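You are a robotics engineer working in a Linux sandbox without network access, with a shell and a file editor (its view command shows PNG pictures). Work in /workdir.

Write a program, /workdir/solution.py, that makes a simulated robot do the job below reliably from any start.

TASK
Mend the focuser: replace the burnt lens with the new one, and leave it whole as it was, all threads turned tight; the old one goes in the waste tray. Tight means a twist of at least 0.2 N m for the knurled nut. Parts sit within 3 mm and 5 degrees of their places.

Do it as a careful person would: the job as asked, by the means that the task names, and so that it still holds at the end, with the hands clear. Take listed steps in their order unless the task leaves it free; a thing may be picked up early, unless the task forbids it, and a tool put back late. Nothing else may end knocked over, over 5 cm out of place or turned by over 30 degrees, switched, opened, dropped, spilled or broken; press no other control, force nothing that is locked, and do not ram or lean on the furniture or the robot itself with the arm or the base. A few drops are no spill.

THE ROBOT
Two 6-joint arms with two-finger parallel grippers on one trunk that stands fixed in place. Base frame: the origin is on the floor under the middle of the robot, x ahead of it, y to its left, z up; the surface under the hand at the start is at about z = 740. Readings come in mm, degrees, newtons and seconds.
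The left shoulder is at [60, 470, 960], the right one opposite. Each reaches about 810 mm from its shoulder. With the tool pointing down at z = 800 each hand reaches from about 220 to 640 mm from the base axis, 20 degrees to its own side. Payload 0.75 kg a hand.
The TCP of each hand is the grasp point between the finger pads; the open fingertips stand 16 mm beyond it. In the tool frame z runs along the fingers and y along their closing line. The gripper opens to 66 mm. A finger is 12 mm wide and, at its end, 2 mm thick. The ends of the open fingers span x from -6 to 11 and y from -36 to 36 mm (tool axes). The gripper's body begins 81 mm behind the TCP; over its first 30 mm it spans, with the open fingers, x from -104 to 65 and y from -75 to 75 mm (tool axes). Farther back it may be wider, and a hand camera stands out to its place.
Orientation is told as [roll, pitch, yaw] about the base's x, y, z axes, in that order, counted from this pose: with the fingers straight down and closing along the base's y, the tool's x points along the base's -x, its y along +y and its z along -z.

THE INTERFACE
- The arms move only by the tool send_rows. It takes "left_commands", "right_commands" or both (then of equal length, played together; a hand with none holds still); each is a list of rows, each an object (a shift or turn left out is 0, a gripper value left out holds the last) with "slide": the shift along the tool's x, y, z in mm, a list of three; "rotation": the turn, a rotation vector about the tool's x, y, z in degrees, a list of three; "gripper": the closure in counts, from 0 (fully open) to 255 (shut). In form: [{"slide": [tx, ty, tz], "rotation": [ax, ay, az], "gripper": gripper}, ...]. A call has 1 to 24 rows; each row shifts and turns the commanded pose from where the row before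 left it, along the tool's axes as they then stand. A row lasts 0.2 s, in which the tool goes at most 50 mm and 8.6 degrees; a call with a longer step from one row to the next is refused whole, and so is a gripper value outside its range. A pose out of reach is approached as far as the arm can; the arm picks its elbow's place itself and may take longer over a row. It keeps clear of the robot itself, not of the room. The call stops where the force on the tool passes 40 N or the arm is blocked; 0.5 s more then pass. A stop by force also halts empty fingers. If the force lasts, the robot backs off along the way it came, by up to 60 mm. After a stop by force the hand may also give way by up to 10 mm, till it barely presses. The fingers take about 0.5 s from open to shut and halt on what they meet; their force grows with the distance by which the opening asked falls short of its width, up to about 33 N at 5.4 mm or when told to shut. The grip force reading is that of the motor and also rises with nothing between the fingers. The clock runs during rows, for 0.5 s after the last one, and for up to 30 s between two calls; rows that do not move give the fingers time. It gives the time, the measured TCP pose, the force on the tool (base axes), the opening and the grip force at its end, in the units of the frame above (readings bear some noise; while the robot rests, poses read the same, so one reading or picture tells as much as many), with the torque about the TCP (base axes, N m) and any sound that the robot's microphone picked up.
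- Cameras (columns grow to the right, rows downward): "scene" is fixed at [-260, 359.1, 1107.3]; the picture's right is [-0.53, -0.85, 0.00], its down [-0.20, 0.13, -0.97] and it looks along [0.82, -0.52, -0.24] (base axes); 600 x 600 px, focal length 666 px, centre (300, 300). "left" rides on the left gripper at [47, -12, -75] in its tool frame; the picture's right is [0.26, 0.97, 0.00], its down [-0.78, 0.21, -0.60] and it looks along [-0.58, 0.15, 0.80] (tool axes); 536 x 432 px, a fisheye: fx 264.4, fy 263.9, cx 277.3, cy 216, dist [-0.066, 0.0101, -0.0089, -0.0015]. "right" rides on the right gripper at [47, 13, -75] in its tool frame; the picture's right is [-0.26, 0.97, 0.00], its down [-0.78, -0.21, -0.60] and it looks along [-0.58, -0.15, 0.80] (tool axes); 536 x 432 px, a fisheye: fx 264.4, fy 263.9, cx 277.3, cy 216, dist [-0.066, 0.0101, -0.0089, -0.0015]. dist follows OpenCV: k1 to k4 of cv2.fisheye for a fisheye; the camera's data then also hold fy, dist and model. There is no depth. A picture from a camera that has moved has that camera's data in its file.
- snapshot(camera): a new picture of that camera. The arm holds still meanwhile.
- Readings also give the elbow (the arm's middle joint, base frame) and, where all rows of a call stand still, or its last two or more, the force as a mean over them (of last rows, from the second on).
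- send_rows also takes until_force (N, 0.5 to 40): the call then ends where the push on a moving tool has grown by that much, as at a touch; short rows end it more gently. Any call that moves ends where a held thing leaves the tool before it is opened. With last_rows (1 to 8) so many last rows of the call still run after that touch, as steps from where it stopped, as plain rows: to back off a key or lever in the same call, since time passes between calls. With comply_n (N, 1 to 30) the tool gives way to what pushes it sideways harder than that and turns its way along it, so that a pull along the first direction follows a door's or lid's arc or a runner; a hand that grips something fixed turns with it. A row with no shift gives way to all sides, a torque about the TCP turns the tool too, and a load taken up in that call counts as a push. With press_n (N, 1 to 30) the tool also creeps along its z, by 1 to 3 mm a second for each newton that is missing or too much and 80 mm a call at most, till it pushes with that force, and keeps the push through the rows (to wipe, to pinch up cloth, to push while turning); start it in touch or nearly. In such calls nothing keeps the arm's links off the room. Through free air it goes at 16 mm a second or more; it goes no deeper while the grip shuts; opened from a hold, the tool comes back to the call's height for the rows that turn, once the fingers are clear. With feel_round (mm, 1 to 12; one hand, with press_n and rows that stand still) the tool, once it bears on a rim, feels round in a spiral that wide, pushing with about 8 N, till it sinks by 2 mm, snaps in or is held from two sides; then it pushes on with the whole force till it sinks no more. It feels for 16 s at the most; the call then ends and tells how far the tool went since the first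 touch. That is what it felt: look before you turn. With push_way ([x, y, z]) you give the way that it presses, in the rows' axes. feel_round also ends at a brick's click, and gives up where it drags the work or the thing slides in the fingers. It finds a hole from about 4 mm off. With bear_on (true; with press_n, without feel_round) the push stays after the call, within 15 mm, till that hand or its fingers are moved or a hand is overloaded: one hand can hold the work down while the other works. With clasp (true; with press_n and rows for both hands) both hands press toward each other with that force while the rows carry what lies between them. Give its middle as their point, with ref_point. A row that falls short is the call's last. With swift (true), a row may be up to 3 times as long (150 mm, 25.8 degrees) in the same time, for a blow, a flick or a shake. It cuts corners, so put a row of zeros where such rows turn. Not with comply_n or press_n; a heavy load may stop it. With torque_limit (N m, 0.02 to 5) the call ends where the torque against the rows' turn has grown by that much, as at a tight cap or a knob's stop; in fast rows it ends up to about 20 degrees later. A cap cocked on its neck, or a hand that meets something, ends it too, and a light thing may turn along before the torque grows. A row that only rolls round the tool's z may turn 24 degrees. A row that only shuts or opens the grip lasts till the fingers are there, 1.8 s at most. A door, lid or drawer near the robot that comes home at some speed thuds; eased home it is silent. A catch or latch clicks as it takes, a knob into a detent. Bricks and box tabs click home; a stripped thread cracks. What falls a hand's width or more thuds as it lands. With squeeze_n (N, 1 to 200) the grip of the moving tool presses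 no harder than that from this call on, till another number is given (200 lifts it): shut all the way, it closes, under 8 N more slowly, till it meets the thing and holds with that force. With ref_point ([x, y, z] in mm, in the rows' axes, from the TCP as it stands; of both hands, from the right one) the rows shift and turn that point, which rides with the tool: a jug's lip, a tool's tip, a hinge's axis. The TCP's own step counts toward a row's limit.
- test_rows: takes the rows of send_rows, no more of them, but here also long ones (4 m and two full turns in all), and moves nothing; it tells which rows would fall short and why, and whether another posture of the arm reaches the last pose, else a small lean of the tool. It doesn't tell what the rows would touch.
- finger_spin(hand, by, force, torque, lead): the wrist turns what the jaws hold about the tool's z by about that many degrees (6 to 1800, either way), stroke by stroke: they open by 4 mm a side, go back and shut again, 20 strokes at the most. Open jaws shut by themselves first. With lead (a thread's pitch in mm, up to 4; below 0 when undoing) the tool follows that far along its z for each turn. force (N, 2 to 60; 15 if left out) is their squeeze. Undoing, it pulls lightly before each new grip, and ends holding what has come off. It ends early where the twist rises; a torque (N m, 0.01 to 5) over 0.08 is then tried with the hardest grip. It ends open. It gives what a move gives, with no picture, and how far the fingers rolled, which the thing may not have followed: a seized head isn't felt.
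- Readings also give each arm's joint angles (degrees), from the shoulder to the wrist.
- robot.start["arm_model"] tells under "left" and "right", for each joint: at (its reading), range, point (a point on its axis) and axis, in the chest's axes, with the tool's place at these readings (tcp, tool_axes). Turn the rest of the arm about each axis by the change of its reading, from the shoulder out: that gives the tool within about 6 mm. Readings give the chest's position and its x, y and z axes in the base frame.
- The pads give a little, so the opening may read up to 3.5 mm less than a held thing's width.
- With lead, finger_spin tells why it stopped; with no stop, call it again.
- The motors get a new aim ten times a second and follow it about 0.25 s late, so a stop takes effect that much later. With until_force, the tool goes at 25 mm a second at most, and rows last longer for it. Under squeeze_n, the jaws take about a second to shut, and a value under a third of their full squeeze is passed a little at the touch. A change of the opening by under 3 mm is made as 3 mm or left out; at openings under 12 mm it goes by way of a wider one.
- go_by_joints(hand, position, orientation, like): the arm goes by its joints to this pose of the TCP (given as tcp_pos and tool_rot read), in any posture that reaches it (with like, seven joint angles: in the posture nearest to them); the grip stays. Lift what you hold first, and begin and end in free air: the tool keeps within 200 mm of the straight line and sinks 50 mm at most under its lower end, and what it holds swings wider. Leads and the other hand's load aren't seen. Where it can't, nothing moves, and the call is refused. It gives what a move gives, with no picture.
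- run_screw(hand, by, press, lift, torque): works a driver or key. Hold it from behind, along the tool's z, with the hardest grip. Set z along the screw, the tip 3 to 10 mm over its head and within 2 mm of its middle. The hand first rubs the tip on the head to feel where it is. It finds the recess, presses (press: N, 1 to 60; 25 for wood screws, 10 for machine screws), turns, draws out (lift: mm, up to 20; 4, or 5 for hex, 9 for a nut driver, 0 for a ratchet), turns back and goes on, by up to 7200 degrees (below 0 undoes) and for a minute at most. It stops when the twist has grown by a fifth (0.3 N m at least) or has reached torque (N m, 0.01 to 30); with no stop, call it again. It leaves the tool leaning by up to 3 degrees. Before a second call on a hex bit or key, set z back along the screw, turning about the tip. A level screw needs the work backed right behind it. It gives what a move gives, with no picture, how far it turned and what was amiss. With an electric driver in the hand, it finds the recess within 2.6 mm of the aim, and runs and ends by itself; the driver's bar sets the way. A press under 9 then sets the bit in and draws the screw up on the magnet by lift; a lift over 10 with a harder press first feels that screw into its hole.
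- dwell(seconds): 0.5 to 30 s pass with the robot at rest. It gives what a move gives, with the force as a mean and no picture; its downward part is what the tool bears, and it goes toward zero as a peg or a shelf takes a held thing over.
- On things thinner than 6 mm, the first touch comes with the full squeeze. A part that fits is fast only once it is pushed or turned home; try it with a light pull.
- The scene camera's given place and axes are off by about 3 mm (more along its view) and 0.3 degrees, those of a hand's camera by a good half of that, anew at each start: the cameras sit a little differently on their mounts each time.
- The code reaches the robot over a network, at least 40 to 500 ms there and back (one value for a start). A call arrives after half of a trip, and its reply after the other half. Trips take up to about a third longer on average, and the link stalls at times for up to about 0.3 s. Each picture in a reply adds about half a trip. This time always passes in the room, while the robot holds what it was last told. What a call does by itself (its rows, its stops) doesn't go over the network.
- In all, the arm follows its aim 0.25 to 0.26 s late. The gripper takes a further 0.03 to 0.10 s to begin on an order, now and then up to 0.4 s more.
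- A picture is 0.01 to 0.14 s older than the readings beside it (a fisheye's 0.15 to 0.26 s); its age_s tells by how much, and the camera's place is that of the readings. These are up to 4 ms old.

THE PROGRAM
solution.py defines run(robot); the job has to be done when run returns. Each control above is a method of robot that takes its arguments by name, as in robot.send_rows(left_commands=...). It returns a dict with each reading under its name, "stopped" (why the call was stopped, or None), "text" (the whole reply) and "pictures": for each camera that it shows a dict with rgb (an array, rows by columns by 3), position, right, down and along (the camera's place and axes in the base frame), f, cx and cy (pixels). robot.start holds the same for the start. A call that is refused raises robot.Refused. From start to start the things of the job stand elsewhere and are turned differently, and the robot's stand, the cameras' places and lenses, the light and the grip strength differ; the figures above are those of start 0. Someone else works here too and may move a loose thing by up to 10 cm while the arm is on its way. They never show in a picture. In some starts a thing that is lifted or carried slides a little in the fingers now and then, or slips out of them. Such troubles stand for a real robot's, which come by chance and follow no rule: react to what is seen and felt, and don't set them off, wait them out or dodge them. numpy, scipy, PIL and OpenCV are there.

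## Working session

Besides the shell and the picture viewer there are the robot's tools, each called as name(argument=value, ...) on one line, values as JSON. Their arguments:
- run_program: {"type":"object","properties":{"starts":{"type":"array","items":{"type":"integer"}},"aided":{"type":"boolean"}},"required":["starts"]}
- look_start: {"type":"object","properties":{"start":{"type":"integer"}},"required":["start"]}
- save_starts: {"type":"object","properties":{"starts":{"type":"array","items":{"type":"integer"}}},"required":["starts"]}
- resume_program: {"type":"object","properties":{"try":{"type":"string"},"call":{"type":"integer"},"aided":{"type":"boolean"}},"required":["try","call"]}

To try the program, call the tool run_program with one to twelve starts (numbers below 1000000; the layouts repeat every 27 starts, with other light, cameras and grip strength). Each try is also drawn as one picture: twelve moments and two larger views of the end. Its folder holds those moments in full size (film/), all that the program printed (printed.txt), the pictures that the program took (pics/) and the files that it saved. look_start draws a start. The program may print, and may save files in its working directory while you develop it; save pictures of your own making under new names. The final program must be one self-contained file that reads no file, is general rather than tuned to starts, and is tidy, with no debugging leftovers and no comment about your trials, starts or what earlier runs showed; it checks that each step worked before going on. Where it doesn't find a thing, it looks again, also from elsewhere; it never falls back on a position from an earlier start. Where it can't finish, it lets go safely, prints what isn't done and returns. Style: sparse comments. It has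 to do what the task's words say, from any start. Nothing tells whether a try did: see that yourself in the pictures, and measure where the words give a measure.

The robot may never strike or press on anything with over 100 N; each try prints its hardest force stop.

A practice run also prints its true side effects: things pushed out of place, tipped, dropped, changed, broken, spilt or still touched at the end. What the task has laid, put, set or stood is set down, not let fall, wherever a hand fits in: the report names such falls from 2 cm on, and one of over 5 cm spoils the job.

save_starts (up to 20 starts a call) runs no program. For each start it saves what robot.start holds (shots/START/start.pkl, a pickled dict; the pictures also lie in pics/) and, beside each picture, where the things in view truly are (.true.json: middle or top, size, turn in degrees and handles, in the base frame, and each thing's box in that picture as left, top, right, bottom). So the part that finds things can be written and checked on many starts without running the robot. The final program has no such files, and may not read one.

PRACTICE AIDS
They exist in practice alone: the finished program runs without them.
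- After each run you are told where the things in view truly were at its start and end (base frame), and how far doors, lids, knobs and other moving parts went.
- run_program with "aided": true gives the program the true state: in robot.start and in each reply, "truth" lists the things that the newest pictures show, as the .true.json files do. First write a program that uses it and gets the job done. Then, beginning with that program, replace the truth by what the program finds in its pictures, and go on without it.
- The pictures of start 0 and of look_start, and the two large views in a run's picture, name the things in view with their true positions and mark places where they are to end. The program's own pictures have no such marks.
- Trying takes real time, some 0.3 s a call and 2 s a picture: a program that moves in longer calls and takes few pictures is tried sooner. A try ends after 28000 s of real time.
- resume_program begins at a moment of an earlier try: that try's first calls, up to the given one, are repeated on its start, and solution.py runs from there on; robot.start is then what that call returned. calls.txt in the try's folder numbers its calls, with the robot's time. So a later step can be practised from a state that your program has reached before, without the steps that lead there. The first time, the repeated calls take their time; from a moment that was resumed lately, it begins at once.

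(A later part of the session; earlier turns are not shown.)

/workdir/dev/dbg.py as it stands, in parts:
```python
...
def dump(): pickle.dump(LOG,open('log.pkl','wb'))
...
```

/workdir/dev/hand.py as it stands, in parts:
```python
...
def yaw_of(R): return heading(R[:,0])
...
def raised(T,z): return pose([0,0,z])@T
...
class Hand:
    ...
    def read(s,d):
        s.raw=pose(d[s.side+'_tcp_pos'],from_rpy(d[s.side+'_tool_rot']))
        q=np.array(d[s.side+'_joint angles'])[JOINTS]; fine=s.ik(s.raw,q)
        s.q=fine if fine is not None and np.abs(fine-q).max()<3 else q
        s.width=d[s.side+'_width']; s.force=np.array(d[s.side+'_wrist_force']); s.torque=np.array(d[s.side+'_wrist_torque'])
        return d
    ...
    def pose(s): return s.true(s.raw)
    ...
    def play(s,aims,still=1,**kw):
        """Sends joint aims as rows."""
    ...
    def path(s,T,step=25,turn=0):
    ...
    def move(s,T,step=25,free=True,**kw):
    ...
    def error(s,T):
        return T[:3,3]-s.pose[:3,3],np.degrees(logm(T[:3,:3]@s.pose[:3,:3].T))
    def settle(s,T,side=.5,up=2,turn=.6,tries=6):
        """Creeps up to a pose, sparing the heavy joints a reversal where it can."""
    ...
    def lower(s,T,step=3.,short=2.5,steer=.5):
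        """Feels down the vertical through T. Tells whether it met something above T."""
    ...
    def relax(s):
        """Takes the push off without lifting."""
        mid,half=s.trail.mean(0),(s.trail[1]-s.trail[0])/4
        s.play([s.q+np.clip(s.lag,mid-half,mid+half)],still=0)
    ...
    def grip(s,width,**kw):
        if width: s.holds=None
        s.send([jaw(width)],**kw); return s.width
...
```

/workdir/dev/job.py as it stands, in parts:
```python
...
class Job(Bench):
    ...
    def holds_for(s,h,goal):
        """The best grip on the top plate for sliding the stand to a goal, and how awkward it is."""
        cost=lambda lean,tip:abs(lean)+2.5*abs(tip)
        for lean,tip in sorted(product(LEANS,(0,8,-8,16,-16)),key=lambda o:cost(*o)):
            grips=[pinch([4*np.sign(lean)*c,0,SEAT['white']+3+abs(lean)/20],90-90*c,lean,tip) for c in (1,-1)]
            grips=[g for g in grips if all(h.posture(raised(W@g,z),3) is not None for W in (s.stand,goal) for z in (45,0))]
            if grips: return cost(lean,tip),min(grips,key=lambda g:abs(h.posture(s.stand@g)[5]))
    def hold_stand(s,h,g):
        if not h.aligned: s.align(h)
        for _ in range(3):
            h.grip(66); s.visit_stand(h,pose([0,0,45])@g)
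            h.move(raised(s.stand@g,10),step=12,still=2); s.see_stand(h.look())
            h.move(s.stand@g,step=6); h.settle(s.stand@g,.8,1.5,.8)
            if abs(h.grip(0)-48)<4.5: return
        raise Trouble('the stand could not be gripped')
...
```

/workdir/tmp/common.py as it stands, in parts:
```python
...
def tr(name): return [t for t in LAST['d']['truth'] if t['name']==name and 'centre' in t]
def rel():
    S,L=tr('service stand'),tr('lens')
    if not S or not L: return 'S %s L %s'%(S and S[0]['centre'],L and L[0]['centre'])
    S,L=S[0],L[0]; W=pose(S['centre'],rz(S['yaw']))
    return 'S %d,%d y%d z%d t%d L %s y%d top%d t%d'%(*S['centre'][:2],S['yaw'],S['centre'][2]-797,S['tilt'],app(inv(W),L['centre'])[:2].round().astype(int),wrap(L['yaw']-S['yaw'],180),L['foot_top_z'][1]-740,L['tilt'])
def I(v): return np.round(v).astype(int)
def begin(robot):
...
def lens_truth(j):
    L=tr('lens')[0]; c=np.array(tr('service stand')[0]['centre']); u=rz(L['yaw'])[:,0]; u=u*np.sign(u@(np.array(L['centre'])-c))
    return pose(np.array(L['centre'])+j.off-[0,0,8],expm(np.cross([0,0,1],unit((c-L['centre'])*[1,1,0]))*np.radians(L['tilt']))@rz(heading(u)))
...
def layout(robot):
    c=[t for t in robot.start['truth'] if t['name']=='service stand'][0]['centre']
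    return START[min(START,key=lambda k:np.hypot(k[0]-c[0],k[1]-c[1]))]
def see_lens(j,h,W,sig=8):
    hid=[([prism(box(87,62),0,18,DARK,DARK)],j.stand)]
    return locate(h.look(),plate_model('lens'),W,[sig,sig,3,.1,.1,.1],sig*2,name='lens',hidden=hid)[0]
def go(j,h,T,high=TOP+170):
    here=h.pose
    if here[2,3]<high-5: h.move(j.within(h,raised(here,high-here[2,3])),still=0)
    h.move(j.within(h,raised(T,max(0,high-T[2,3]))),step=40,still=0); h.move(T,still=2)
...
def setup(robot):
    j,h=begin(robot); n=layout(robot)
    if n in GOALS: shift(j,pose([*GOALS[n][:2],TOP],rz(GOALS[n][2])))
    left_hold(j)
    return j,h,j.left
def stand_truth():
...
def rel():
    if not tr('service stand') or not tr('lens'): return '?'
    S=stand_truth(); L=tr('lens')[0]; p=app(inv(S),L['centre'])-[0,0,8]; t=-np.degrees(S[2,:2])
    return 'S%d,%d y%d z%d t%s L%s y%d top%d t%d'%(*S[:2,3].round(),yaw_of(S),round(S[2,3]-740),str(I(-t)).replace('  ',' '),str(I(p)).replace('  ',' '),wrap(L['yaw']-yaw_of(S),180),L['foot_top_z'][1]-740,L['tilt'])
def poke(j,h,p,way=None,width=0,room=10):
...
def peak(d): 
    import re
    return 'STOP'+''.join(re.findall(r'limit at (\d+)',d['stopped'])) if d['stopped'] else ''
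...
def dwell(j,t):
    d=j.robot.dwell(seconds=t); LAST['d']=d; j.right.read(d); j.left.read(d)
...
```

```bash
cd /workdir; cat >> tmp/common.py <<'E'
def shove(j,h,x,y,way,F=24,n=36,z=4,far=30):
    """Shut fingers beside the lens at (x,y) of its frame push along `way` (stand frame)."""
    W=lens_truth(j); S=stand_truth(); d=rz(way+yaw_of(S))[:,0]; p=app(W,[x,y,0]); p[2]=TOP+z
    b=poke(j,h,p-d*9,room=8)
    if b is None: print('no pose'); return
    G=b[1]; h.grip(0); go(j,h,raised(G,35)); W2=see_lens(j,h,W); p=app(W2,[x,y,0]); p[2]=TOP+z
    G=pose(p-d*9-app(G,[3,0,TIP]))@G; h.settle(raised(G,22),1,3,1); met=h.lower(G); print('shove',x,y,way,b[2],'met',met,I(h.error(G)[0]),rel())
    stops=''; side=np.cross([0,0,1],d)
    for i in range(n):
        f=-h.force@d; e=h.error(G)[0]
        step=d*np.clip((F-f)*.35,-4,4)+side*np.clip(.5*(e@side),-2,2)+[0,0,np.clip(.5*e[2],-1.5,1.5)*(h.force[2]<12 or e[2]>0)]
        r=h.play([h.ik(pose(step)@h.command,h.q)]); stops+=peak(r)
        if i%9==8 or -e@d>far+9: print(' ',round(-e@d),round(f),I(h.force),I(j.left.read(LAST['d']) and j.left.force),stops,rel()); stops=''
        if -e@d>far+9: break
    h.relax(); h.move(pose(-d*4+[0,0,45])@h.pose,step=8,free=False); print('after',rel())
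E
cat > solution.py <<'E'
import sys;sys.path[:0]=['/workdir/dev','/workdir/tmp']
from common import *
def run(robot):
  try:
    n=layout(robot); j,h,g=setup(robot)
    if n==16: shove(j,h,50,12,200); shove(j,h,48,-13,20)
    if n==17: shove(j,h,48,-13,20); shove(j,h,50,12,200)
    if n==0: shove(j,h,50,-12,160); shove(j,h,50,12,-20)
  finally: dump()
E
```

```text
(no output)
```

run_program(starts=[0,16,17], aided=true)

```text
start 0: the program ran to its end; ended at 196 s after 141 calls; force stops 0; side effects: lh window is still touched; picture: runs/041_start0/film.png
truly, at the start (base frame, mm): service stand middle [530.0, -252.0, 805.0], turned -89.0 degrees; collimator middle [528.0, -254.0, 774.0], turned -89.0 degrees; spacer block middle [529.0, -253.0, 793.0], turned -89.0 degrees; lens middle [492.0, -330.0, 752.0], turned -43.0 degrees; cover glass middle [531.0, -250.0, 828.0], turned -89.0 degrees; nozzle plate middle [532.0, -248.0, 852.0], turned -89.0 degrees; knurled nut middle [531.0, -202.0, 851.0], turned -89.0 degrees; knurled nut middle [533.0, -293.0, 859.0], turned -89.0 degrees; burnt lens middle [530.0, -251.0, 812.0], turned -89.0 degrees; waste tray top [397.0, 6.0, 744.0], turned 107.0 degrees; waste tray middle [397.0, 6.0, 755.0], turned 107.0 degrees; cylinder barrel middle [245.0, 290.0, 765.0], turned -81.0 degrees
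truly, at the end (base frame, mm): service stand middle [313.0, -176.0, 805.0], turned -73.0 degrees; collimator middle [313.0, -179.0, 775.0], turned -73.0 degrees; spacer block middle [313.0, -177.0, 793.0], turned -73.0 degrees; lens middle [300.0, -260.0, 752.0], turned -16.0 degrees; cover glass middle [312.0, -174.0, 828.0], turned -73.0 degrees; nozzle plate middle [312.0, -172.0, 852.0], turned -73.0 degrees; knurled nut middle [298.0, -127.0, 850.0], turned -72.0 degrees; knurled nut middle [326.0, -215.0, 860.0], turned -72.0 degrees; burnt lens middle [312.0, -175.0, 812.0], turned -73.0 degrees; waste tray top [397.0, 6.0, 744.0], turned 107.0 degrees; waste tray middle [397.0, 6.0, 755.0], turned 107.0 degrees
begin S527,-256 y-88 z8 t[ 5 -3] L[ 73 -36 -12] y45 top24 t10
haul True S316,-213 y-68 z8 t[ 5 -3] L[ 73 -36 -12] y46 top24 t10
left (40, 0, 1) 47.3 S316,-213 y-67 z8 t[ 5 -3] L[ 72 -37 -12] y45 top24 t10
shove 50 -12 160 (330, 0, 0) met False [1 1 0] S318,-212 y-67 z8 t[ 5 -2] L[ 73 -37 -12] y46 top24 t10
  12 17 [  7 -18   4] [-4 18 10]  S323,-204 y-67 z8 t[ 4 -3] L[ 73 -35 -13] y48 top23 t8
  21 22 [  3 -21  25] [ 0 11  6]  S325,-198 y-68 z8 t[ 5 -2] L[ 72 -36 -12] y51 top22 t8
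  30 20 [  3 -20  12] [-1 18  6]  S326,-189 y-67 z8 t[ 4 -1] L[ 71 -36 -11] y54 top22 t7
  40 16 [  4 -19   2] [-4 21  9]  S327,-180 y-66 z8 t[ 5 -1] L[ 70 -36 -13] y56 top22 t8
after S326,-182 y-66 z8 t[ 6 -1] L[ 70 -36 -12] y56 top24 t10
shove 50 12 -20 (330, -30, -20) met True [ -3  -2 -27] S323,-180 y-66 z8 t[ 4 -2] L[ 70 -36 -12] y56 top24 t8
  34 0 [-6  0  3] [-1  3  2]  S314,-183 y-71 z8 t[ 6 -1] L[ 71 -36 -12] y56 top24 t10
  40 0 [-5  0  2] [0 0 1]  S313,-183 y-71 z8 t[ 6 -2] L[ 71 -35 -13] y56 top24 t10
after S313,-181 y-72 z8 t[ 5 -1] L[ 71 -36 -12] y56 top24 t10

start 16: the program ran to its end; ended at 119 s after 80 calls; force stops 2, the hardest at 40 N; side effects: lh window is still touched; lh burnt is still touched; picture: runs/041_start16/film.png
truly, at the start (base frame, mm): service stand middle [427.0, -105.0, 797.0], turned -12.0 degrees; collimator middle [427.0, -105.0, 766.0], turned -12.0 degrees; spacer block middle [427.0, -105.0, 785.0], turned -12.0 degrees; lens middle [522.0, -95.0, 749.0], turned -58.0 degrees; cover glass middle [427.0, -105.0, 820.0], turned -12.0 degrees; nozzle plate middle [427.0, -105.0, 843.0], turned -12.0 degrees; knurled nut middle [382.0, -96.0, 847.0], turned -12.0 degrees; knurled nut middle [472.0, -114.0, 847.0], turned -12.0 degrees; burnt lens middle [427.0, -105.0, 804.0], turned -12.0 degrees; waste tray top [521.0, 115.0, 744.0], turned 125.0 degrees; waste tray middle [521.0, 115.0, 755.0], turned 125.0 degrees; cylinder barrel middle [245.0, 390.0, 765.0], turned -81.0 degrees
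truly, at the end (base frame, mm): service stand middle [379.0, -108.0, 798.0], turned -11.0 degrees; collimator middle [380.0, -107.0, 768.0], turned -11.0 degrees; spacer block middle [379.0, -108.0, 787.0], turned -11.0 degrees; lens middle [470.0, -85.0, 751.0], turned -51.0 degrees; cover glass middle [379.0, -109.0, 821.0], turned -11.0 degrees; nozzle plate middle [379.0, -109.0, 845.0], turned -11.0 degrees; knurled nut middle [334.0, -100.0, 848.0], turned -11.0 degrees; knurled nut middle [424.0, -119.0, 848.0], turned -11.0 degrees; burnt lens middle [379.0, -108.0, 806.0], turned -11.0 degrees; waste tray top [521.0, 115.0, 744.0], turned 125.0 degrees; waste tray middle [521.0, 115.0, 755.0], turned 125.0 degrees; leaflet middle [794.0, -49.0, 873.0], turned -88.0 degrees
begin S427,-105 y-11 z0 t[0 0] L[91 29 1] y-46 top19 t3
left (40, 0, 1) 47.4 S427,-105 y-11 z0 t[0 0] L[91 29 1] y-47 top19 t3
shove 50 12 200 (30, 10, 0) met False [-1  1  0] S424,-106 y-11 z0 t[0 0] L[91 29 1] y-49 top20 t3
  27 10 [0 0 1] [ 1 -1 -3] STOP40 S396,-109 y-14 z2 t[0 2] L[90 33 0] y-51 top23 t5
  42 1 [8 4 2] [-1  6  0] STOP40 S382,-110 y-15 z1 t[0 2] L[89 34 1] y-48 top24 t5
after S381,-109 y-14 z1 t[0 2] L[89 33 1] y-48 top24 t5
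shove 48 -13 20 (300, -30, 0) met False [ 2  1 -1] S380,-107 y-12 z1 t[1 1] L[86 36 0] y-43 top24 t5
  29 9 [-9 -4  3] [-5  6  2]  S380,-106 y-12 z1 t[0 2] L[85 38 0] y-40 top24 t6
  41 10 [-10  -5   3] [-3 10  0]  S380,-106 y-12 z1 t[0 2] L[84 39 1] y-39 top24 t6
after S380,-106 y-11 z1 t[0 2] L[85 39 1] y-39 top24 t6

start 17: the program ran to its end; ended at 146 s after 125 calls; force stops 9, the hardest at 40 N; side effects: lh window is still touched; lh nozzle is still touched; picture: runs/041_start17/film.png
truly, at the start (base frame, mm): service stand middle [517.0, -183.0, 797.0], turned -23.0 degrees; collimator middle [517.0, -183.0, 766.0], turned -23.0 degrees; spacer block middle [517.0, -183.0, 785.0], turned -23.0 degrees; lens middle [607.0, -190.0, 750.0], turned -68.0 degrees; cover glass middle [516.0, -183.0, 820.0], turned -23.0 degrees; nozzle plate middle [516.0, -183.0, 844.0], turned -23.0 degrees; knurled nut middle [474.0, -165.0, 847.0], turned -23.0 degrees; knurled nut middle [559.0, -201.0, 847.0], turned -23.0 degrees; burnt lens middle [516.0, -183.0, 804.0], turned -23.0 degrees; waste tray top [510.0, 180.0, 744.0], turned -90.0 degrees; cylinder barrel middle [245.0, 240.0, 765.0], turned -81.0 degrees; waste tray middle [510.0, 180.0, 755.0], turned -90.0 degrees
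truly, at the end (base frame, mm): service stand middle [382.0, -131.0, 798.0], turned -43.0 degrees; collimator middle [382.0, -130.0, 768.0], turned -43.0 degrees; spacer block middle [382.0, -130.0, 787.0], turned -43.0 degrees; lens middle [471.0, -157.0, 751.0], turned -81.0 degrees; cover glass middle [381.0, -131.0, 821.0], turned -43.0 degrees; nozzle plate middle [381.0, -132.0, 845.0], turned -43.0 degrees; knurled nut middle [347.0, -100.0, 848.0], turned -42.0 degrees; knurled nut middle [414.0, -163.0, 848.0], turned -43.0 degrees; burnt lens middle [381.0, -131.0, 805.0], turned -43.0 degrees; leaflet middle [831.0, -129.0, 873.0], turned -84.0 degrees; waste tray middle [510.0, 180.0, 755.0], turned -90.0 degrees; cylinder barrel middle [245.0, 240.0, 765.0], turned -81.0 degrees
begin S517,-183 y-23 z0 t[0 0] L[86 29 1] y-44 top21 t5
haul True S423,-134 y-41 z0 t[0 0] L[88 32 1] y-46 top20 t4
left (40, 0, 1) 47.6 S423,-134 y-41 z0 t[0 0] L[88 32 1] y-46 top20 t4
shove 48 -13 20 (345, -20, 0) met True [-1 -2 -9] S424,-131 y-40 z2 t[0 3] L[89 33 -1] y-48 top23 t6
  32 9 [-12  -5   1] [-4  6  4]  S423,-128 y-37 z1 t[0 2] L[89 33 1] y-47 top24 t5
  40 9 [-10  -4   1] [-5  6  2]  S423,-128 y-37 z1 t[0 2] L[88 34 1] y-47 top24 t5
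after S423,-128 y-37 z1 t[0 2] L[88 35 1] y-46 top24 t5
shove 50 12 200 (0, 0, 0) met False [-2  0 -2] S423,-127 y-37 z1 t[0 2] L[86 37 1] y-42 top24 t5
  16 9 [5 3 6] [-3  8 -2] STOP40STOP40STOP40 S402,-129 y-43 z1 t[0 2] L[85 38 1] y-40 top24 t6
  32 2 [10  4  2] [-5  6  2] STOP40STOP40 S390,-131 y-43 z1 t[0 2] L[84 39 1] y-39 top24 t6
  39 2 [6 2 2] [ 0  5 -6] STOP40STOP40 S383,-131 y-43 z1 t[0 2] L[83 39 1] y-38 top24 t6
after S383,-129 y-42 z1 t[0 2] L[83 40 1] y-38 top24 t6
```

```bash
cd /workdir; for d in runs/0{1[4-9],2[0-8],3[4-8]}_start{1,3}; do [ -d $d ] && { echo "== $d"; cut -c1-200 $d/printed.txt | head -c 1300; }; done; for d in runs/037_start{9,15,21,25}; do echo == $d; cat $d/printed.txt; done
```

```text
== runs/014_start1
  see 0 stand 0.88 [ 526.33 -250.6   751.28] -56.4 tilt [-6.29 -2.13] moved [ 1.33  3.4  11.28]
  see 1 stand 0.85 [ 529.51 -252.34  750.74] -56.6 tilt [-6.32 -2.03] moved [ 3.18 -1.74 -0.53]
  see 2 stand 0.77 [ 529.03 -251.96  750.18] -56.8 tilt [-6.43 -1.94] moved [-0.48  0.37 -0.57]
  see 3 stand 0.87 [ 528.18 -251.95  749.86] -56.9 tilt [-6.41 -2.24] moved [-0.85  0.01 -0.32]
calibrated [-0.49 -1.47  1.3  -0.07  0.01] [  -0.    532.72 -252.54  751.2 ] [ 1.79 -7.79] -55.22145390252424 3.9
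[([525.0, -254.0, 807.0], -55.0, 8)] [([585.0, -302.0, 748.0], -68.0, 0), ([524.0, -254.0, 814.0], -55.0, 8)]
  see 4 stand 0.79 [ 533.14 -252.56  750.38] -55.5 tilt [-7.99 -1.79] moved [ 0.42 -0.02 -0.82]
5 [-1.  -0.3  0. ] [  0.9   1.8 -15.7] [ 0.03 -0.37  0.01] [-0.15 -1.6  -0.77  0.03  0.66 -0.21] 47.4 [([524.0, -254.0, 807.0], -55.0, 8)] [([585.0, -302.0, 748.0], -68.0, 0)]
10 [-1.6 -0.7  0. ] [  4.4   3.1 -18.7] [-0.01 -0.52  0.03] [-0.21 -1.94 -1.21  0.34  1.34 -0.23] 47.4 [([524.0, -255.0, 807.0], -55.0, 7)] [([585.0, -302.0, 748.0], -68.0, 0)]
15 [-5.4 -2.2  0.3] [ -1.1   0.5 -23.5] [ 0.05 -0.44  0.04] [-0.2  -2.31 -1.45  0.2   0.72 -0.27] 47.4 [([519.0, -257.0, 807.0], -55.0, 6)] [([585.0, -302.0, 748.0], -68.0, 0)]
20 [-3.4  0.5  3.3] [ -7.   -1.7 -18.2] [ 0.36 -0.8   0.06] [-0.35== runs/015_start1
calibrated [-0.37 -1.44  1.23 -0.04  0.09] [   0.    532.64 -252.25  751.27] [ 1.91 -7.77] -55.328027555784296 3.0
[ 0.37 -0.93 -0.  ] [-0.19  0.46 -0.87] [-0.32  0.8   0.5 ]
Traceback (most recent call last):
  File "solution.py", line 21, in run
    h.grip(44); j.travel(h,pose(u*25)@raised(G,60)); h.look(); u,G=end(); h.move(raised(G,18),step=8,still=2); h.look()
                ~~~~~~~~^^^^^^^^^^^^^^^^^^^^^^^^^^^
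  File "/workdir/dev/job.py", line 22, in travel
    if T[2,3]<high-10: h.move(raised(T,high-T[2,3]),step=40,still=0)
                       ~~~~~~^^^^^^^^^^^^^^^^^^^^^^^^^^^^^^^^^^^^^^^
  File "/workdir/dev/hand.py", line 86, in move
    if qs is None: raise Trouble('a place is out of reach')
                   ^^^^^^^^^^^^^^^^^^^^^^^^^^^^^^^^^^^^^^^^
hand.Trouble: a place is out of reach
== runs/016_start1
calibrated [-0.3  -1.5   1.27 -0.04  0.04] [  -0.    532.78 -251.97  751.35] [ 2.03 -7.81] -55.27922100941567 3.0
lean 0 [-0.05  0.13 -0.99]
0.8585374003103876 [ 586.58 -301.53  739.25] [-0.09 -0.08]
0.5990414183677777 [ 585.51 -302.34  738.5 ] [-0.04  0.  ]
met True (array([-1.24,  0.08,  1.27]), array([ 0.1 ,  0.35, -0.12]))
grip 21.6
stand [525.0, -254.0, 807.0] -55.0 8 lens [73. 22.] 748.0 -14.0 0
8 [0.  0.  0.1] [-12.7   0.3   5.8] 21.6 stand [525.0, -254.0, 807.0] -55.0 8 lens [73. 22.] 748.0 -14.0 0
16 [ 0.4 -0.1 -0.1] [-16.3   2.5   7.4] 21.6 stand [525.0, -254.0, 807.0] -55.0 8 lens [73. 22.] 748.0 -14.0 0
24 [ 0.8  0.  -0.3] [-18.3   4.6   7.4] 21.6 stand [525.0, -254.0, 807.0] -56.0 8 lens [73. 24.] 748.0 -13.0 0
32 [ 5.1 -5.3 -0.2] [-15.7   6.3   5.6] 21.6 stand [524.0, -257.0, 806.0] -58.0 8 lens [77. 29.] 748.0 -10.0 0
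42 [  9.7 -14.8  -0.1] [-16.    6.3   6.1] 21.6 stand [522.0, -262.0, 805.0] -61.0 7 lens [83. 38.] 748.0 -8.0 0
52 [ 12.7 -19.3  -0.4] [-15.3   7.6   5.2] 21.6 stand [521.0, -265.0, 805.0] -63.0 7 lens [84. 44.] 748.0 -6.0 0
62 [ 15.2 -22.5  -0.5] [-18.9   9.7   6.4] 21.6 stand [521.0, -266.0, 805.0] -64.0 7 lens [86. 45.] 748.0 -5.0 0
75 [ 22.1 -37.3  -0.2] [-14.6   8.8   8. ] 21.6 stand [521.0, -270.0, 805.0] -67.0 6 lens [96. 50.] 748.0 -2.0 0
90 == runs/037_start9
begin S465,-44 y-137 z0 t[ 1 -1] L[100 -12  2] y41 top23 t5
untouched S465,-44 y-137 z0 t[ 1 -1] L[100 -12  2] y41 top23 t5
0 [ 5  1 -7] S472,-48 y-138 z0 t[0 0] L[101 -15 10] y48 top38 t13
1 [ 5  1 -6] S472,-48 y-137 z0 t[0 0] L[101 -15 10] y47 top38 t13
2 [ 4  1 -6] S472,-48 y-137 z0 t[0 0] L[102 -14  9] y47 top38 t13
3 [ 3  0 -6] S472,-48 y-137 z0 t[0 0] L[102 -14 10] y47 top38 t13
4 [ 3  0 -5] S471,-48 y-137 z0 t[0 0] L[101 -13  9] y47 top38 t13
5 [ 2  0 -6] S471,-48 y-137 z0 t[0 0] L[102 -14  9] y48 top38 t13
6 [ 3  0 -6] S471,-48 y-137 z0 t[0 0] L[102 -14  9] y48 top38 t13
7 [ 3  0 -6] S471,-48 y-137 z0 t[0 0] L[102 -14  9] y48 top38 t13
after S471,-48 y-137 z0 t[0 0] L[102 -14  9] y48 top38 t13
== runs/037_start15
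begin S497,-287 y-86 z0 t[0 1] L[68 65 2] y11 top24 t6
untouched S497,-287 y-86 z0 t[0 1] L[68 65 2] y11 top24 t6
0 [0 2 0] S497,-287 y-84 z1 t[0 2] L[74 64 2] y-9 top27 t6
1 [-1  1  0] S497,-287 y-84 z1 t[0 2] L[75 64 2] y-9 top27 t6
2 [0 0 0] S497,-287 y-84 z1 t[-1 2] L[75 64 3] y-9 top27 t6
3 [-2  0  0] S497,-287 y-84 z1 t[0 2] L[75 64 3] y-9 top27 t6
4 [-3  0 -8] S500,-286 y-83 z4 t[0 5] L[75 64 -4] y-11 top27 t7
5 [-2  2 -4] S500,-286 y-84 z6 t[2 4] L[ 75 63 -13] y-9 top16 t0
6 [-2  1 -3] S501,-287 y-84 z6 t[2 4] L[ 74 64 -13] y-9 top16 t0
7 [-1  2 -2] S501,-286 y-84 z6 t[2 4] L[ 75 64 -13] y-9 top16 t0
after S501,-286 y-84 z6 t[2 4] L[ 75 64 -13] y-9 top16 t0
== runs/037_start21
begin S531,-231 y-74 z3 t[ 0 -4] L[ 54 -54  0] y-29 top29 t6
untouched S531,-231 y-74 z3 t[ 0 -4] L[ 54 -54  0] y-29 top29 t6
0 [4 4 1] S532,-226 y-73 z2 t[ 0 -3] L[ 60 -56  2] y-28 top28 t6
1 [ 5  5 -2] S533,-224 y-73 z2 t[ 0 -2] L[ 66 -57  2] y-28 top28 t6
2 [ 3  4 -4] S532,-224 y-73 z2 t[ 0 -2] L[ 69 -62  2] y-33 top28 t6
3 [ 0  2 -3] S532,-224 y-73 z2 t[ 0 -2] L[ 72 -64  2] y-35 top28 t6
4 [-1  2 -2] S532,-226 y-72 z2 t[ 0 -2] L[ 76 -65  1] y-36 top28 t6
5 [ 0  2 -1] S532,-226 y-72 z2 t[ 0 -2] L[ 78 -68  1] y-36 top28 t6
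6 [-1  2 -3] S532,-226 y-72 z2 t[ 0 -2] L[ 83 -66  1] y-34 top28 t6
7 [ 1  2 -4] S533,-226 y-72 z2 t[ 0 -2] L[ 87 -66  1] y-34 top29 t6
after S533,-224 y-73 z2 t[ 0 -2] L[ 87 -65  2] y-33 top29 t6
== runs/037_start25
begin S410,-118 y-62 z2 t[0 2] L[68 34 2] y-11 top27 t6
untouched S410,-118 y-62 z2 t[0 2] L[68 34 2] y-11 top27 t6
0 [0 2 0] S408,-116 y-62 z2 t[0 3] L[76 38 1] y-4 top27 t6
1 [0 2 0] S407,-117 y-62 z2 t[0 2] L[83 41 1] y-3 top27 t6
2 [-1  2  1] S406,-115 y-61 z2 t[0 3] L[88 41 1] y-5 top27 t6
3 [-2  2  4] S405,-115 y-61 z2 t[0 2] L[92 41 2] y-7 top27 t6
4 [-2  3  3] S405,-114 y-61 z2 t[0 2] L[96 40 2] y-9 top27 t6
5 [2 6 0] S404,-115 y-60 z0 t[0 1] L[103 49  8] y-86 top32 t21
6 [3 6 0] S404,-116 y-61 z0 t[0 0] L[103 49  7] y-86 top31 t19
7 [2 4 1] S404,-116 y-61 z0 t[0 0] L[103 49  7] y-87 top31 t19
after S404,-116 y-61 z0 t[0 0] L[103 49  7] y-87 top31 t19
```

```bash
cd /workdir; cat >> tmp/common.py <<'E'
def tap(j,h,x=46,y=0,F=8):
    W=lens_truth(j); p=app(W,[x,y,16]); b=poke(j,h,p,room=8)
    if b is None: print('no pose'); return
    G=b[1]; h.grip(0); go(j,h,raised(G,35)); W2=see_lens(j,h,W); p=app(W2,[x,y,16])
    G=pose(p-app(G,[3,0,TIP]))@G; h.settle(raised(G,10),1,3,1); met=h.lower(raised(G,-12),2,2.5); print('tap',b[2],met,I(h.error(G)[0]),I(h.force),peak(LAST['d']),rel())
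    h.move(raised(h.pose,45),step=12,free=False); print('after',rel())
def wait(j,h,n,t=30):
    for i in range(n):
        dwell(j,t); print(' ',i,I(h.force),rel())
        L=app(inv(stand_truth()),tr('lens')[0]['centre'])
        if L[2]>13 or L[2]<-1: break
E
cat > solution.py <<'E'
import sys;sys.path[:0]=['/workdir/dev','/workdir/tmp']
from common import *
def run(robot):
  try:
    n=layout(robot); j,h=begin(robot); j.left.read(robot.start); j.left.raw=pose([300,500,1100])
    if n!=5: tap(j,h,52)
    j.stand=stand_truth()@pose(j.off*0)
    g=j.holds_for(h,j.stand)[1]; j.hold_stand(h,g); h.relax(); print('held',rel())
    wait(j,h,20)
  finally: dump()
E
```

```text
(no output)
```

run_program(starts=[5,16,17], aided=true)

```text
start 5: the program crashed; ended at 23 s after 12 calls; force stops 0; side effects: none; picture: runs/042_start5/film.png
truly, at the start (base frame, mm): service stand middle [545.0, -122.0, 801.0], turned -77.0 degrees; collimator middle [544.0, -123.0, 770.0], turned -77.0 degrees; spacer block middle [545.0, -123.0, 789.0], turned -77.0 degrees; lens middle [519.0, -185.0, 756.0], turned -114.0 degrees; cover glass middle [546.0, -121.0, 824.0], turned -77.0 degrees; nozzle plate middle [547.0, -120.0, 848.0], turned -77.0 degrees; knurled nut middle [536.0, -76.0, 850.0], turned -77.0 degrees; knurled nut middle [558.0, -165.0, 852.0], turned -77.0 degrees; burnt lens middle [545.0, -122.0, 808.0], turned -77.0 degrees; waste tray top [560.0, 330.0, 744.0], turned -90.0 degrees; cylinder barrel middle [295.0, 390.0, 765.0], turned -81.0 degrees; waste tray middle [560.0, 330.0, 755.0], turned -90.0 degrees
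truly, at the end (base frame, mm): service stand middle [545.0, -122.0, 801.0], turned -77.0 degrees; collimator middle [544.0, -123.0, 770.0], turned -77.0 degrees; spacer block middle [545.0, -123.0, 789.0], turned -77.0 degrees; lens middle [519.0, -185.0, 756.0], turned -114.0 degrees; cover glass middle [546.0, -121.0, 824.0], turned -77.0 degrees; nozzle plate middle [547.0, -120.0, 848.0], turned -77.0 degrees; knurled nut middle [536.0, -76.0, 850.0], turned -77.0 degrees; knurled nut middle [558.0, -165.0, 852.0], turned -77.0 degrees; burnt lens middle [545.0, -122.0, 808.0], turned -77.0 degrees; waste tray top [560.0, 330.0, 744.0], turned -90.0 degrees; cylinder barrel middle [295.0, 390.0, 765.0], turned -81.0 degrees; leaflet middle [811.0, 2.0, 873.0], turned -72.0 degrees; waste tray middle [560.0, 330.0, 755.0], turned -90.0 degrees
begin S543,-124 y-76 z4 t[ 2 -3] L[ 54 -38  1] y-37 top32 t8
Traceback (most recent call last):
  File "solution.py", line 8, in run
    g=j.holds_for(h,j.stand)[1]; j.hold_stand(h,g); h.relax(); print('held',rel())
                                 ~~~~~~~~~~~~^^^^^
  File "/workdir/dev/job.py", line 339, in hold_stand
    h.grip(66); s.visit_stand(h,pose([0,0,45])@g)
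                ~~~~~~~~~~~~~^^^^^^^^^^^^^^^^^^^^
  File "/workdir/dev/job.py", line 175, in visit_stand
    s.travel(h,s.within(h,s.stand@T)); v=h.look()
    ~~~~~~~~^^^^^^^^^^^^^^^^^^^^^^^^^
  File "/workdir/dev/job.py", line 62, in travel
    if T[2,3]<high-5: h.move(s.within(h,raised(T,high-T[2,3])),step=40,still=0)
                      ~~~~~~^^^^^^^^^^^^^^^^^^^^^^^^^^^^^^^^^^^^^^^^^^^^^^^^^^^
  File "/workdir/dev/hand.py", line 109, in move
    if qs is None: raise Trouble('a place is out of reach')
                   ^^^^^^^^^^^^^^^^^^^^^^^^^^^^^^^^^^^^^^^^
hand.Trouble: a place is out of reach

start 16: the program ran to its end; ended at 680 s after 61 calls; force stops 1, the hardest at 40 N; side effects: lh nozzle is still touched; picture: runs/042_start16/film.png
truly, at the start (base frame, mm): service stand middle [427.0, -105.0, 797.0], turned -12.0 degrees; collimator middle [427.0, -105.0, 766.0], turned -12.0 degrees; spacer block middle [427.0, -105.0, 785.0], turned -12.0 degrees; lens middle [522.0, -95.0, 749.0], turned -58.0 degrees; cover glass middle [427.0, -105.0, 820.0], turned -12.0 degrees; nozzle plate middle [427.0, -105.0, 843.0], turned -12.0 degrees; knurled nut middle [382.0, -96.0, 847.0], turned -12.0 degrees; knurled nut middle [472.0, -114.0, 847.0], turned -12.0 degrees; burnt lens middle [427.0, -105.0, 804.0], turned -12.0 degrees; waste tray top [521.0, 115.0, 744.0], turned 125.0 degrees; waste tray middle [521.0, 115.0, 755.0], turned 125.0 degrees; cylinder barrel middle [245.0, 390.0, 765.0], turned -81.0 degrees
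truly, at the end (base frame, mm): service stand middle [424.0, -101.0, 797.0], turned -6.0 degrees; collimator middle [424.0, -101.0, 766.0], turned -6.0 degrees; spacer block middle [424.0, -101.0, 785.0], turned -6.0 degrees; lens middle [518.0, -81.0, 749.0], turned -56.0 degrees; cover glass middle [424.0, -101.0, 820.0], turned -6.0 degrees; nozzle plate middle [424.0, -101.0, 843.0], turned -6.0 degrees; knurled nut middle [379.0, -96.0, 847.0], turned -6.0 degrees; knurled nut middle [470.0, -106.0, 847.0], turned -6.0 degrees; burnt lens middle [424.0, -101.0, 804.0], turned -6.0 degrees; waste tray top [521.0, 115.0, 744.0], turned 125.0 degrees; waste tray middle [521.0, 115.0, 755.0], turned 125.0 degrees; cylinder barrel middle [245.0, 390.0, 765.0], turned -81.0 degrees; leaflet middle [794.0, -49.0, 873.0], turned -88.0 degrees
begin S427,-105 y-11 z0 t[0 0] L[91 29 1] y-46 top19 t3
tap (30, 0, 0) True [ 2  0 -2] [-2 -1 -1] STOP40 S426,-102 y-8 z0 t[0 0] L[92 29 1] y-49 top20 t3
after S425,-102 y-6 z0 t[0 0] L[90 29 2] y-48 top20 t3
held S425,-102 y-6 z0 t[0 0] L[90 29 1] y-48 top20 t3
  0 [-2 -1  2] S425,-102 y-6 z0 t[0 0] L[90 30 1] y-49 top20 t3
  1 [-1 -3  2] S425,-102 y-6 z0 t[0 0] L[90 30 1] y-49 top19 t3
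  2 [ 0 -2  2] S425,-102 y-6 z0 t[0 0] L[90 30 2] y-49 top20 t3
  3 [-2 -2  4] S424,-101 y-6 z0 t[0 0] L[91 29 2] y-50 top22 t5
  4 [-2 -2  1] S424,-101 y-6 z0 t[0 0] L[92 30 1] y-49 top19 t3
  5 [-1 -1  1] S424,-101 y-6 z0 t[0 0] L[92 30 1] y-49 top19 t3
  6 [-2 -1  2] S424,-101 y-6 z0 t[0 0] L[92 30 1] y-49 top19 t3
  7 [-2 -1  2] S424,-101 y-6 z0 t[0 0] L[92 30 1] y-49 top19 t3
  8 [-1 -1  2] S424,-101 y-6 z0 t[0 0] L[92 30 1] y-49 top19 t3
  9 [ 0 -2  3] S424,-101 y-6 z0 t[0 0] L[92 30 1] y-49 top19 t3
  10 [-1  0  2] S424,-101 y-6 z0 t[0 0] L[92 30 1] y-49 top19 t3
  11 [-1 -1  2] S424,-101 y-6 z0 t[0 0] L[92 30 1] y-49 top19 t3
  12 [-1 -1  2] S424,-101 y-6 z0 t[0 0] L[92 30 1] y-49 top19 t3
  13 [-1  0  1] S424,-101 y-6 z0 t[0 0] L[92 30 1] y-49 top19 t3
  14 [-1 -1  2] S424,-101 y-6 z0 t[0 0] L[92 30 1] y-49 top19 t3
  15 [-2 -1  2] S424,-101 y-6 z0 t[0 0] L[92 30 1] y-49 top19 t3
  16 [-1 -1  2] S424,-101 y-6 z0 t[0 0] L[92 30 1] y-49 top19 t3
  17 [-2 -1  1] S424,-101 y-6 z0 t[0 0] L[92 30 1] y-49 top19 t3
  18 [-1 -1  2] S424,-101 y-6 z0 t[0 0] L[92 30 1] y-49 top19 t3
  19 [-1 -1  2] S424,-101 y-6 z0 t[0 0] L[92 30 1] y-49 top19 t3

start 17: the program ran to its end; ended at 665 s after 56 calls; force stops 1, the hardest at 40 N; side effects: lh nozzle is still touched; picture: runs/042_start17/film.png
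truly, at the start (base frame, mm): service stand middle [517.0, -183.0, 797.0], turned -23.0 degrees; collimator middle [517.0, -183.0, 766.0], turned -23.0 degrees; spacer block middle [517.0, -183.0, 785.0], turned -23.0 degrees; lens middle [607.0, -190.0, 750.0], turned -68.0 degrees; cover glass middle [516.0, -183.0, 820.0], turned -23.0 degrees; nozzle plate middle [516.0, -183.0, 844.0], turned -23.0 degrees; knurled nut middle [474.0, -165.0, 847.0], turned -23.0 degrees; knurled nut middle [559.0, -201.0, 847.0], turned -23.0 degrees; burnt lens middle [516.0, -183.0, 804.0], turned -23.0 degrees; waste tray top [510.0, 180.0, 744.0], turned -90.0 degrees; cylinder barrel middle [245.0, 240.0, 765.0], turned -81.0 degrees; waste tray middle [510.0, 180.0, 755.0], turned -90.0 degrees
truly, at the end (base frame, mm): service stand middle [509.0, -177.0, 798.0], turned -17.0 degrees; collimator middle [509.0, -176.0, 767.0], turned -17.0 degrees; spacer block middle [509.0, -177.0, 786.0], turned -17.0 degrees; lens middle [604.0, -143.0, 752.0], turned -49.0 degrees; cover glass middle [509.0, -177.0, 821.0], turned -18.0 degrees; nozzle plate middle [509.0, -178.0, 844.0], turned -18.0 degrees; knurled nut middle [465.0, -164.0, 848.0], turned -17.0 degrees; knurled nut middle [553.0, -191.0, 848.0], turned -17.0 degrees; burnt lens middle [509.0, -177.0, 805.0], turned -18.0 degrees; waste tray top [510.0, 180.0, 744.0], turned -90.0 degrees; leaflet middle [831.0, -129.0, 873.0], turned -84.0 degrees; cylinder barrel middle [245.0, 240.0, 765.0], turned -81.0 degrees; waste tray middle [510.0, 180.0, 755.0], turned -90.0 degrees
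begin S517,-183 y-23 z0 t[0 0] L[86 29 1] y-44 top21 t5
tap (15, 10, 0) True [2 1 0] [-9 -3  1] STOP40 S517,-183 y-22 z1 t[1 0] L[87 31 0] y-45 top22 t6
after S517,-183 y-21 z0 t[0 0] L[87 31 2] y-46 top22 t5
held S516,-183 y-22 z0 t[0 0] L[88 31 3] y-45 top22 t5
  0 [-3 -1 -1] S514,-183 y-22 z0 t[0 0] L[90 32 2] y-45 top22 t5
  1 [-3 -1  0] S514,-183 y-21 z0 t[0 0] L[92 34 2] y-46 top22 t5
  2 [-5 -1  1] S514,-182 y-22 z0 t[0 0] L[93 34 2] y-46 top22 t5
  3 [-2  3 -2] S511,-175 y-17 z1 t[0 2] L[86 37 1] y-42 top24 t5
  4 [-2  2 -2] S511,-174 y-16 z1 t[0 2] L[83 42 1] y-36 top24 t6
  5 [ 0  3 -2] S510,-174 y-16 z1 t[0 1] L[82 44 3] y-34 top25 t5
  6 [ 0  4 -1] S510,-174 y-16 z1 t[0 1] L[81 47 3] y-31 top25 t6
  7 [ 0  4 -2] S510,-174 y-16 z1 t[0 1] L[79 49 2] y-30 top25 t6
  8 [-1  4 -4] S510,-174 y-16 z1 t[0 1] L[79 51 3] y-29 top25 t6
  9 [-1  5 -4] S510,-175 y-16 z1 t[0 1] L[79 52 3] y-30 top25 t6
  10 [-1  4 -3] S510,-175 y-16 z1 t[0 1] L[80 53 2] y-30 top25 t5
  11 [-2  2  1] S510,-175 y-17 z1 t[0 1] L[79 55 2] y-30 top25 t5
  12 [-3  3  0] S510,-175 y-17 z1 t[0 1] L[79 55 1] y-30 top25 t5
  13 [-3  1  1] S510,-175 y-17 z1 t[0 1] L[79 57 1] y-30 top25 t5
  14 [-3  2  0] S510,-175 y-17 z1 t[0 1] L[80 58 2] y-30 top25 t5
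  15 [-1  3 -5] S509,-175 y-16 z1 t[0 1] L[80 59 2] y-31 top25 t5
  16 [-2  3 -4] S509,-176 y-16 z1 t[0 1] L[80 60 2] y-31 top25 t5
  17 [-3  2 -3] S509,-176 y-16 z1 t[0 1] L[81 60 2] y-32 top25 t5
  18 [-2  2 -1] S509,-176 y-16 z1 t[0 1] L[81 59 2] y-32 top25 t5
  19 [-6  0 -1] S509,-176 y-16 z1 t[0 1] L[81 59 2] y-32 top25 t5
```

```bash
cd /workdir; cat >> tmp/common.py <<'E'
def bear(j,h,x=46,y=0,F=10,n=50,every=7,z=16):
    W=lens_truth(j); j.stand=stand_truth(); p=app(W,[x,y,z]); b=poke(j,h,p,room=10)
    if b is None: print('no pose'); return
    G=b[1]; h.grip(0); go(j,h,raised(G,35)); W2=see_lens(j,h,W); p=app(W2,[x,y,z])
    G=pose(p-app(G,[3,0,TIP]))@G; h.settle(raised(G,10),1,3,1); met=h.lower(raised(G,-12),2,2.5); print('bear',b[2],met,I(h.error(G)[0]),peak(LAST['d']),rel())
    stops=[]; t0=LAST['d']['clock']; free=False
    for i in range(n):
        e=h.error(G)[0]
        r=h.play([h.ik(pose(np.r_[np.clip(.4*e[:2],-1.5,1.5),np.clip((h.force[2]-F)*.3,-2.5,2.5)])@h.command,h.q)],still=8)
        if r['stopped']: stops.append(peak(r)[4:])
        L=app(inv(stand_truth()),tr('lens')[0]['centre']); free=L[2]>14 or L[2]<-3
        if i%every==every-1 or free or e[2]>12: print(' ',round(r['clock']-t0),I(e),I(h.force),len(stops),max(stops,default=''),rel()); stops=[]
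        if free or e[2]>12: break
    h.relax(); h.move(raised(h.pose,45),step=12,free=False); print('after',rel()); return free
E
cat > solution.py <<'E'
import sys;sys.path[:0]=['/workdir/dev','/workdir/tmp']
from common import *
def run(robot):
  try:
    j,h=begin(robot)
    for k in range(2):
        if bear(j,h,n=42): break
  finally: dump()
E
```

```text
(no output)
```

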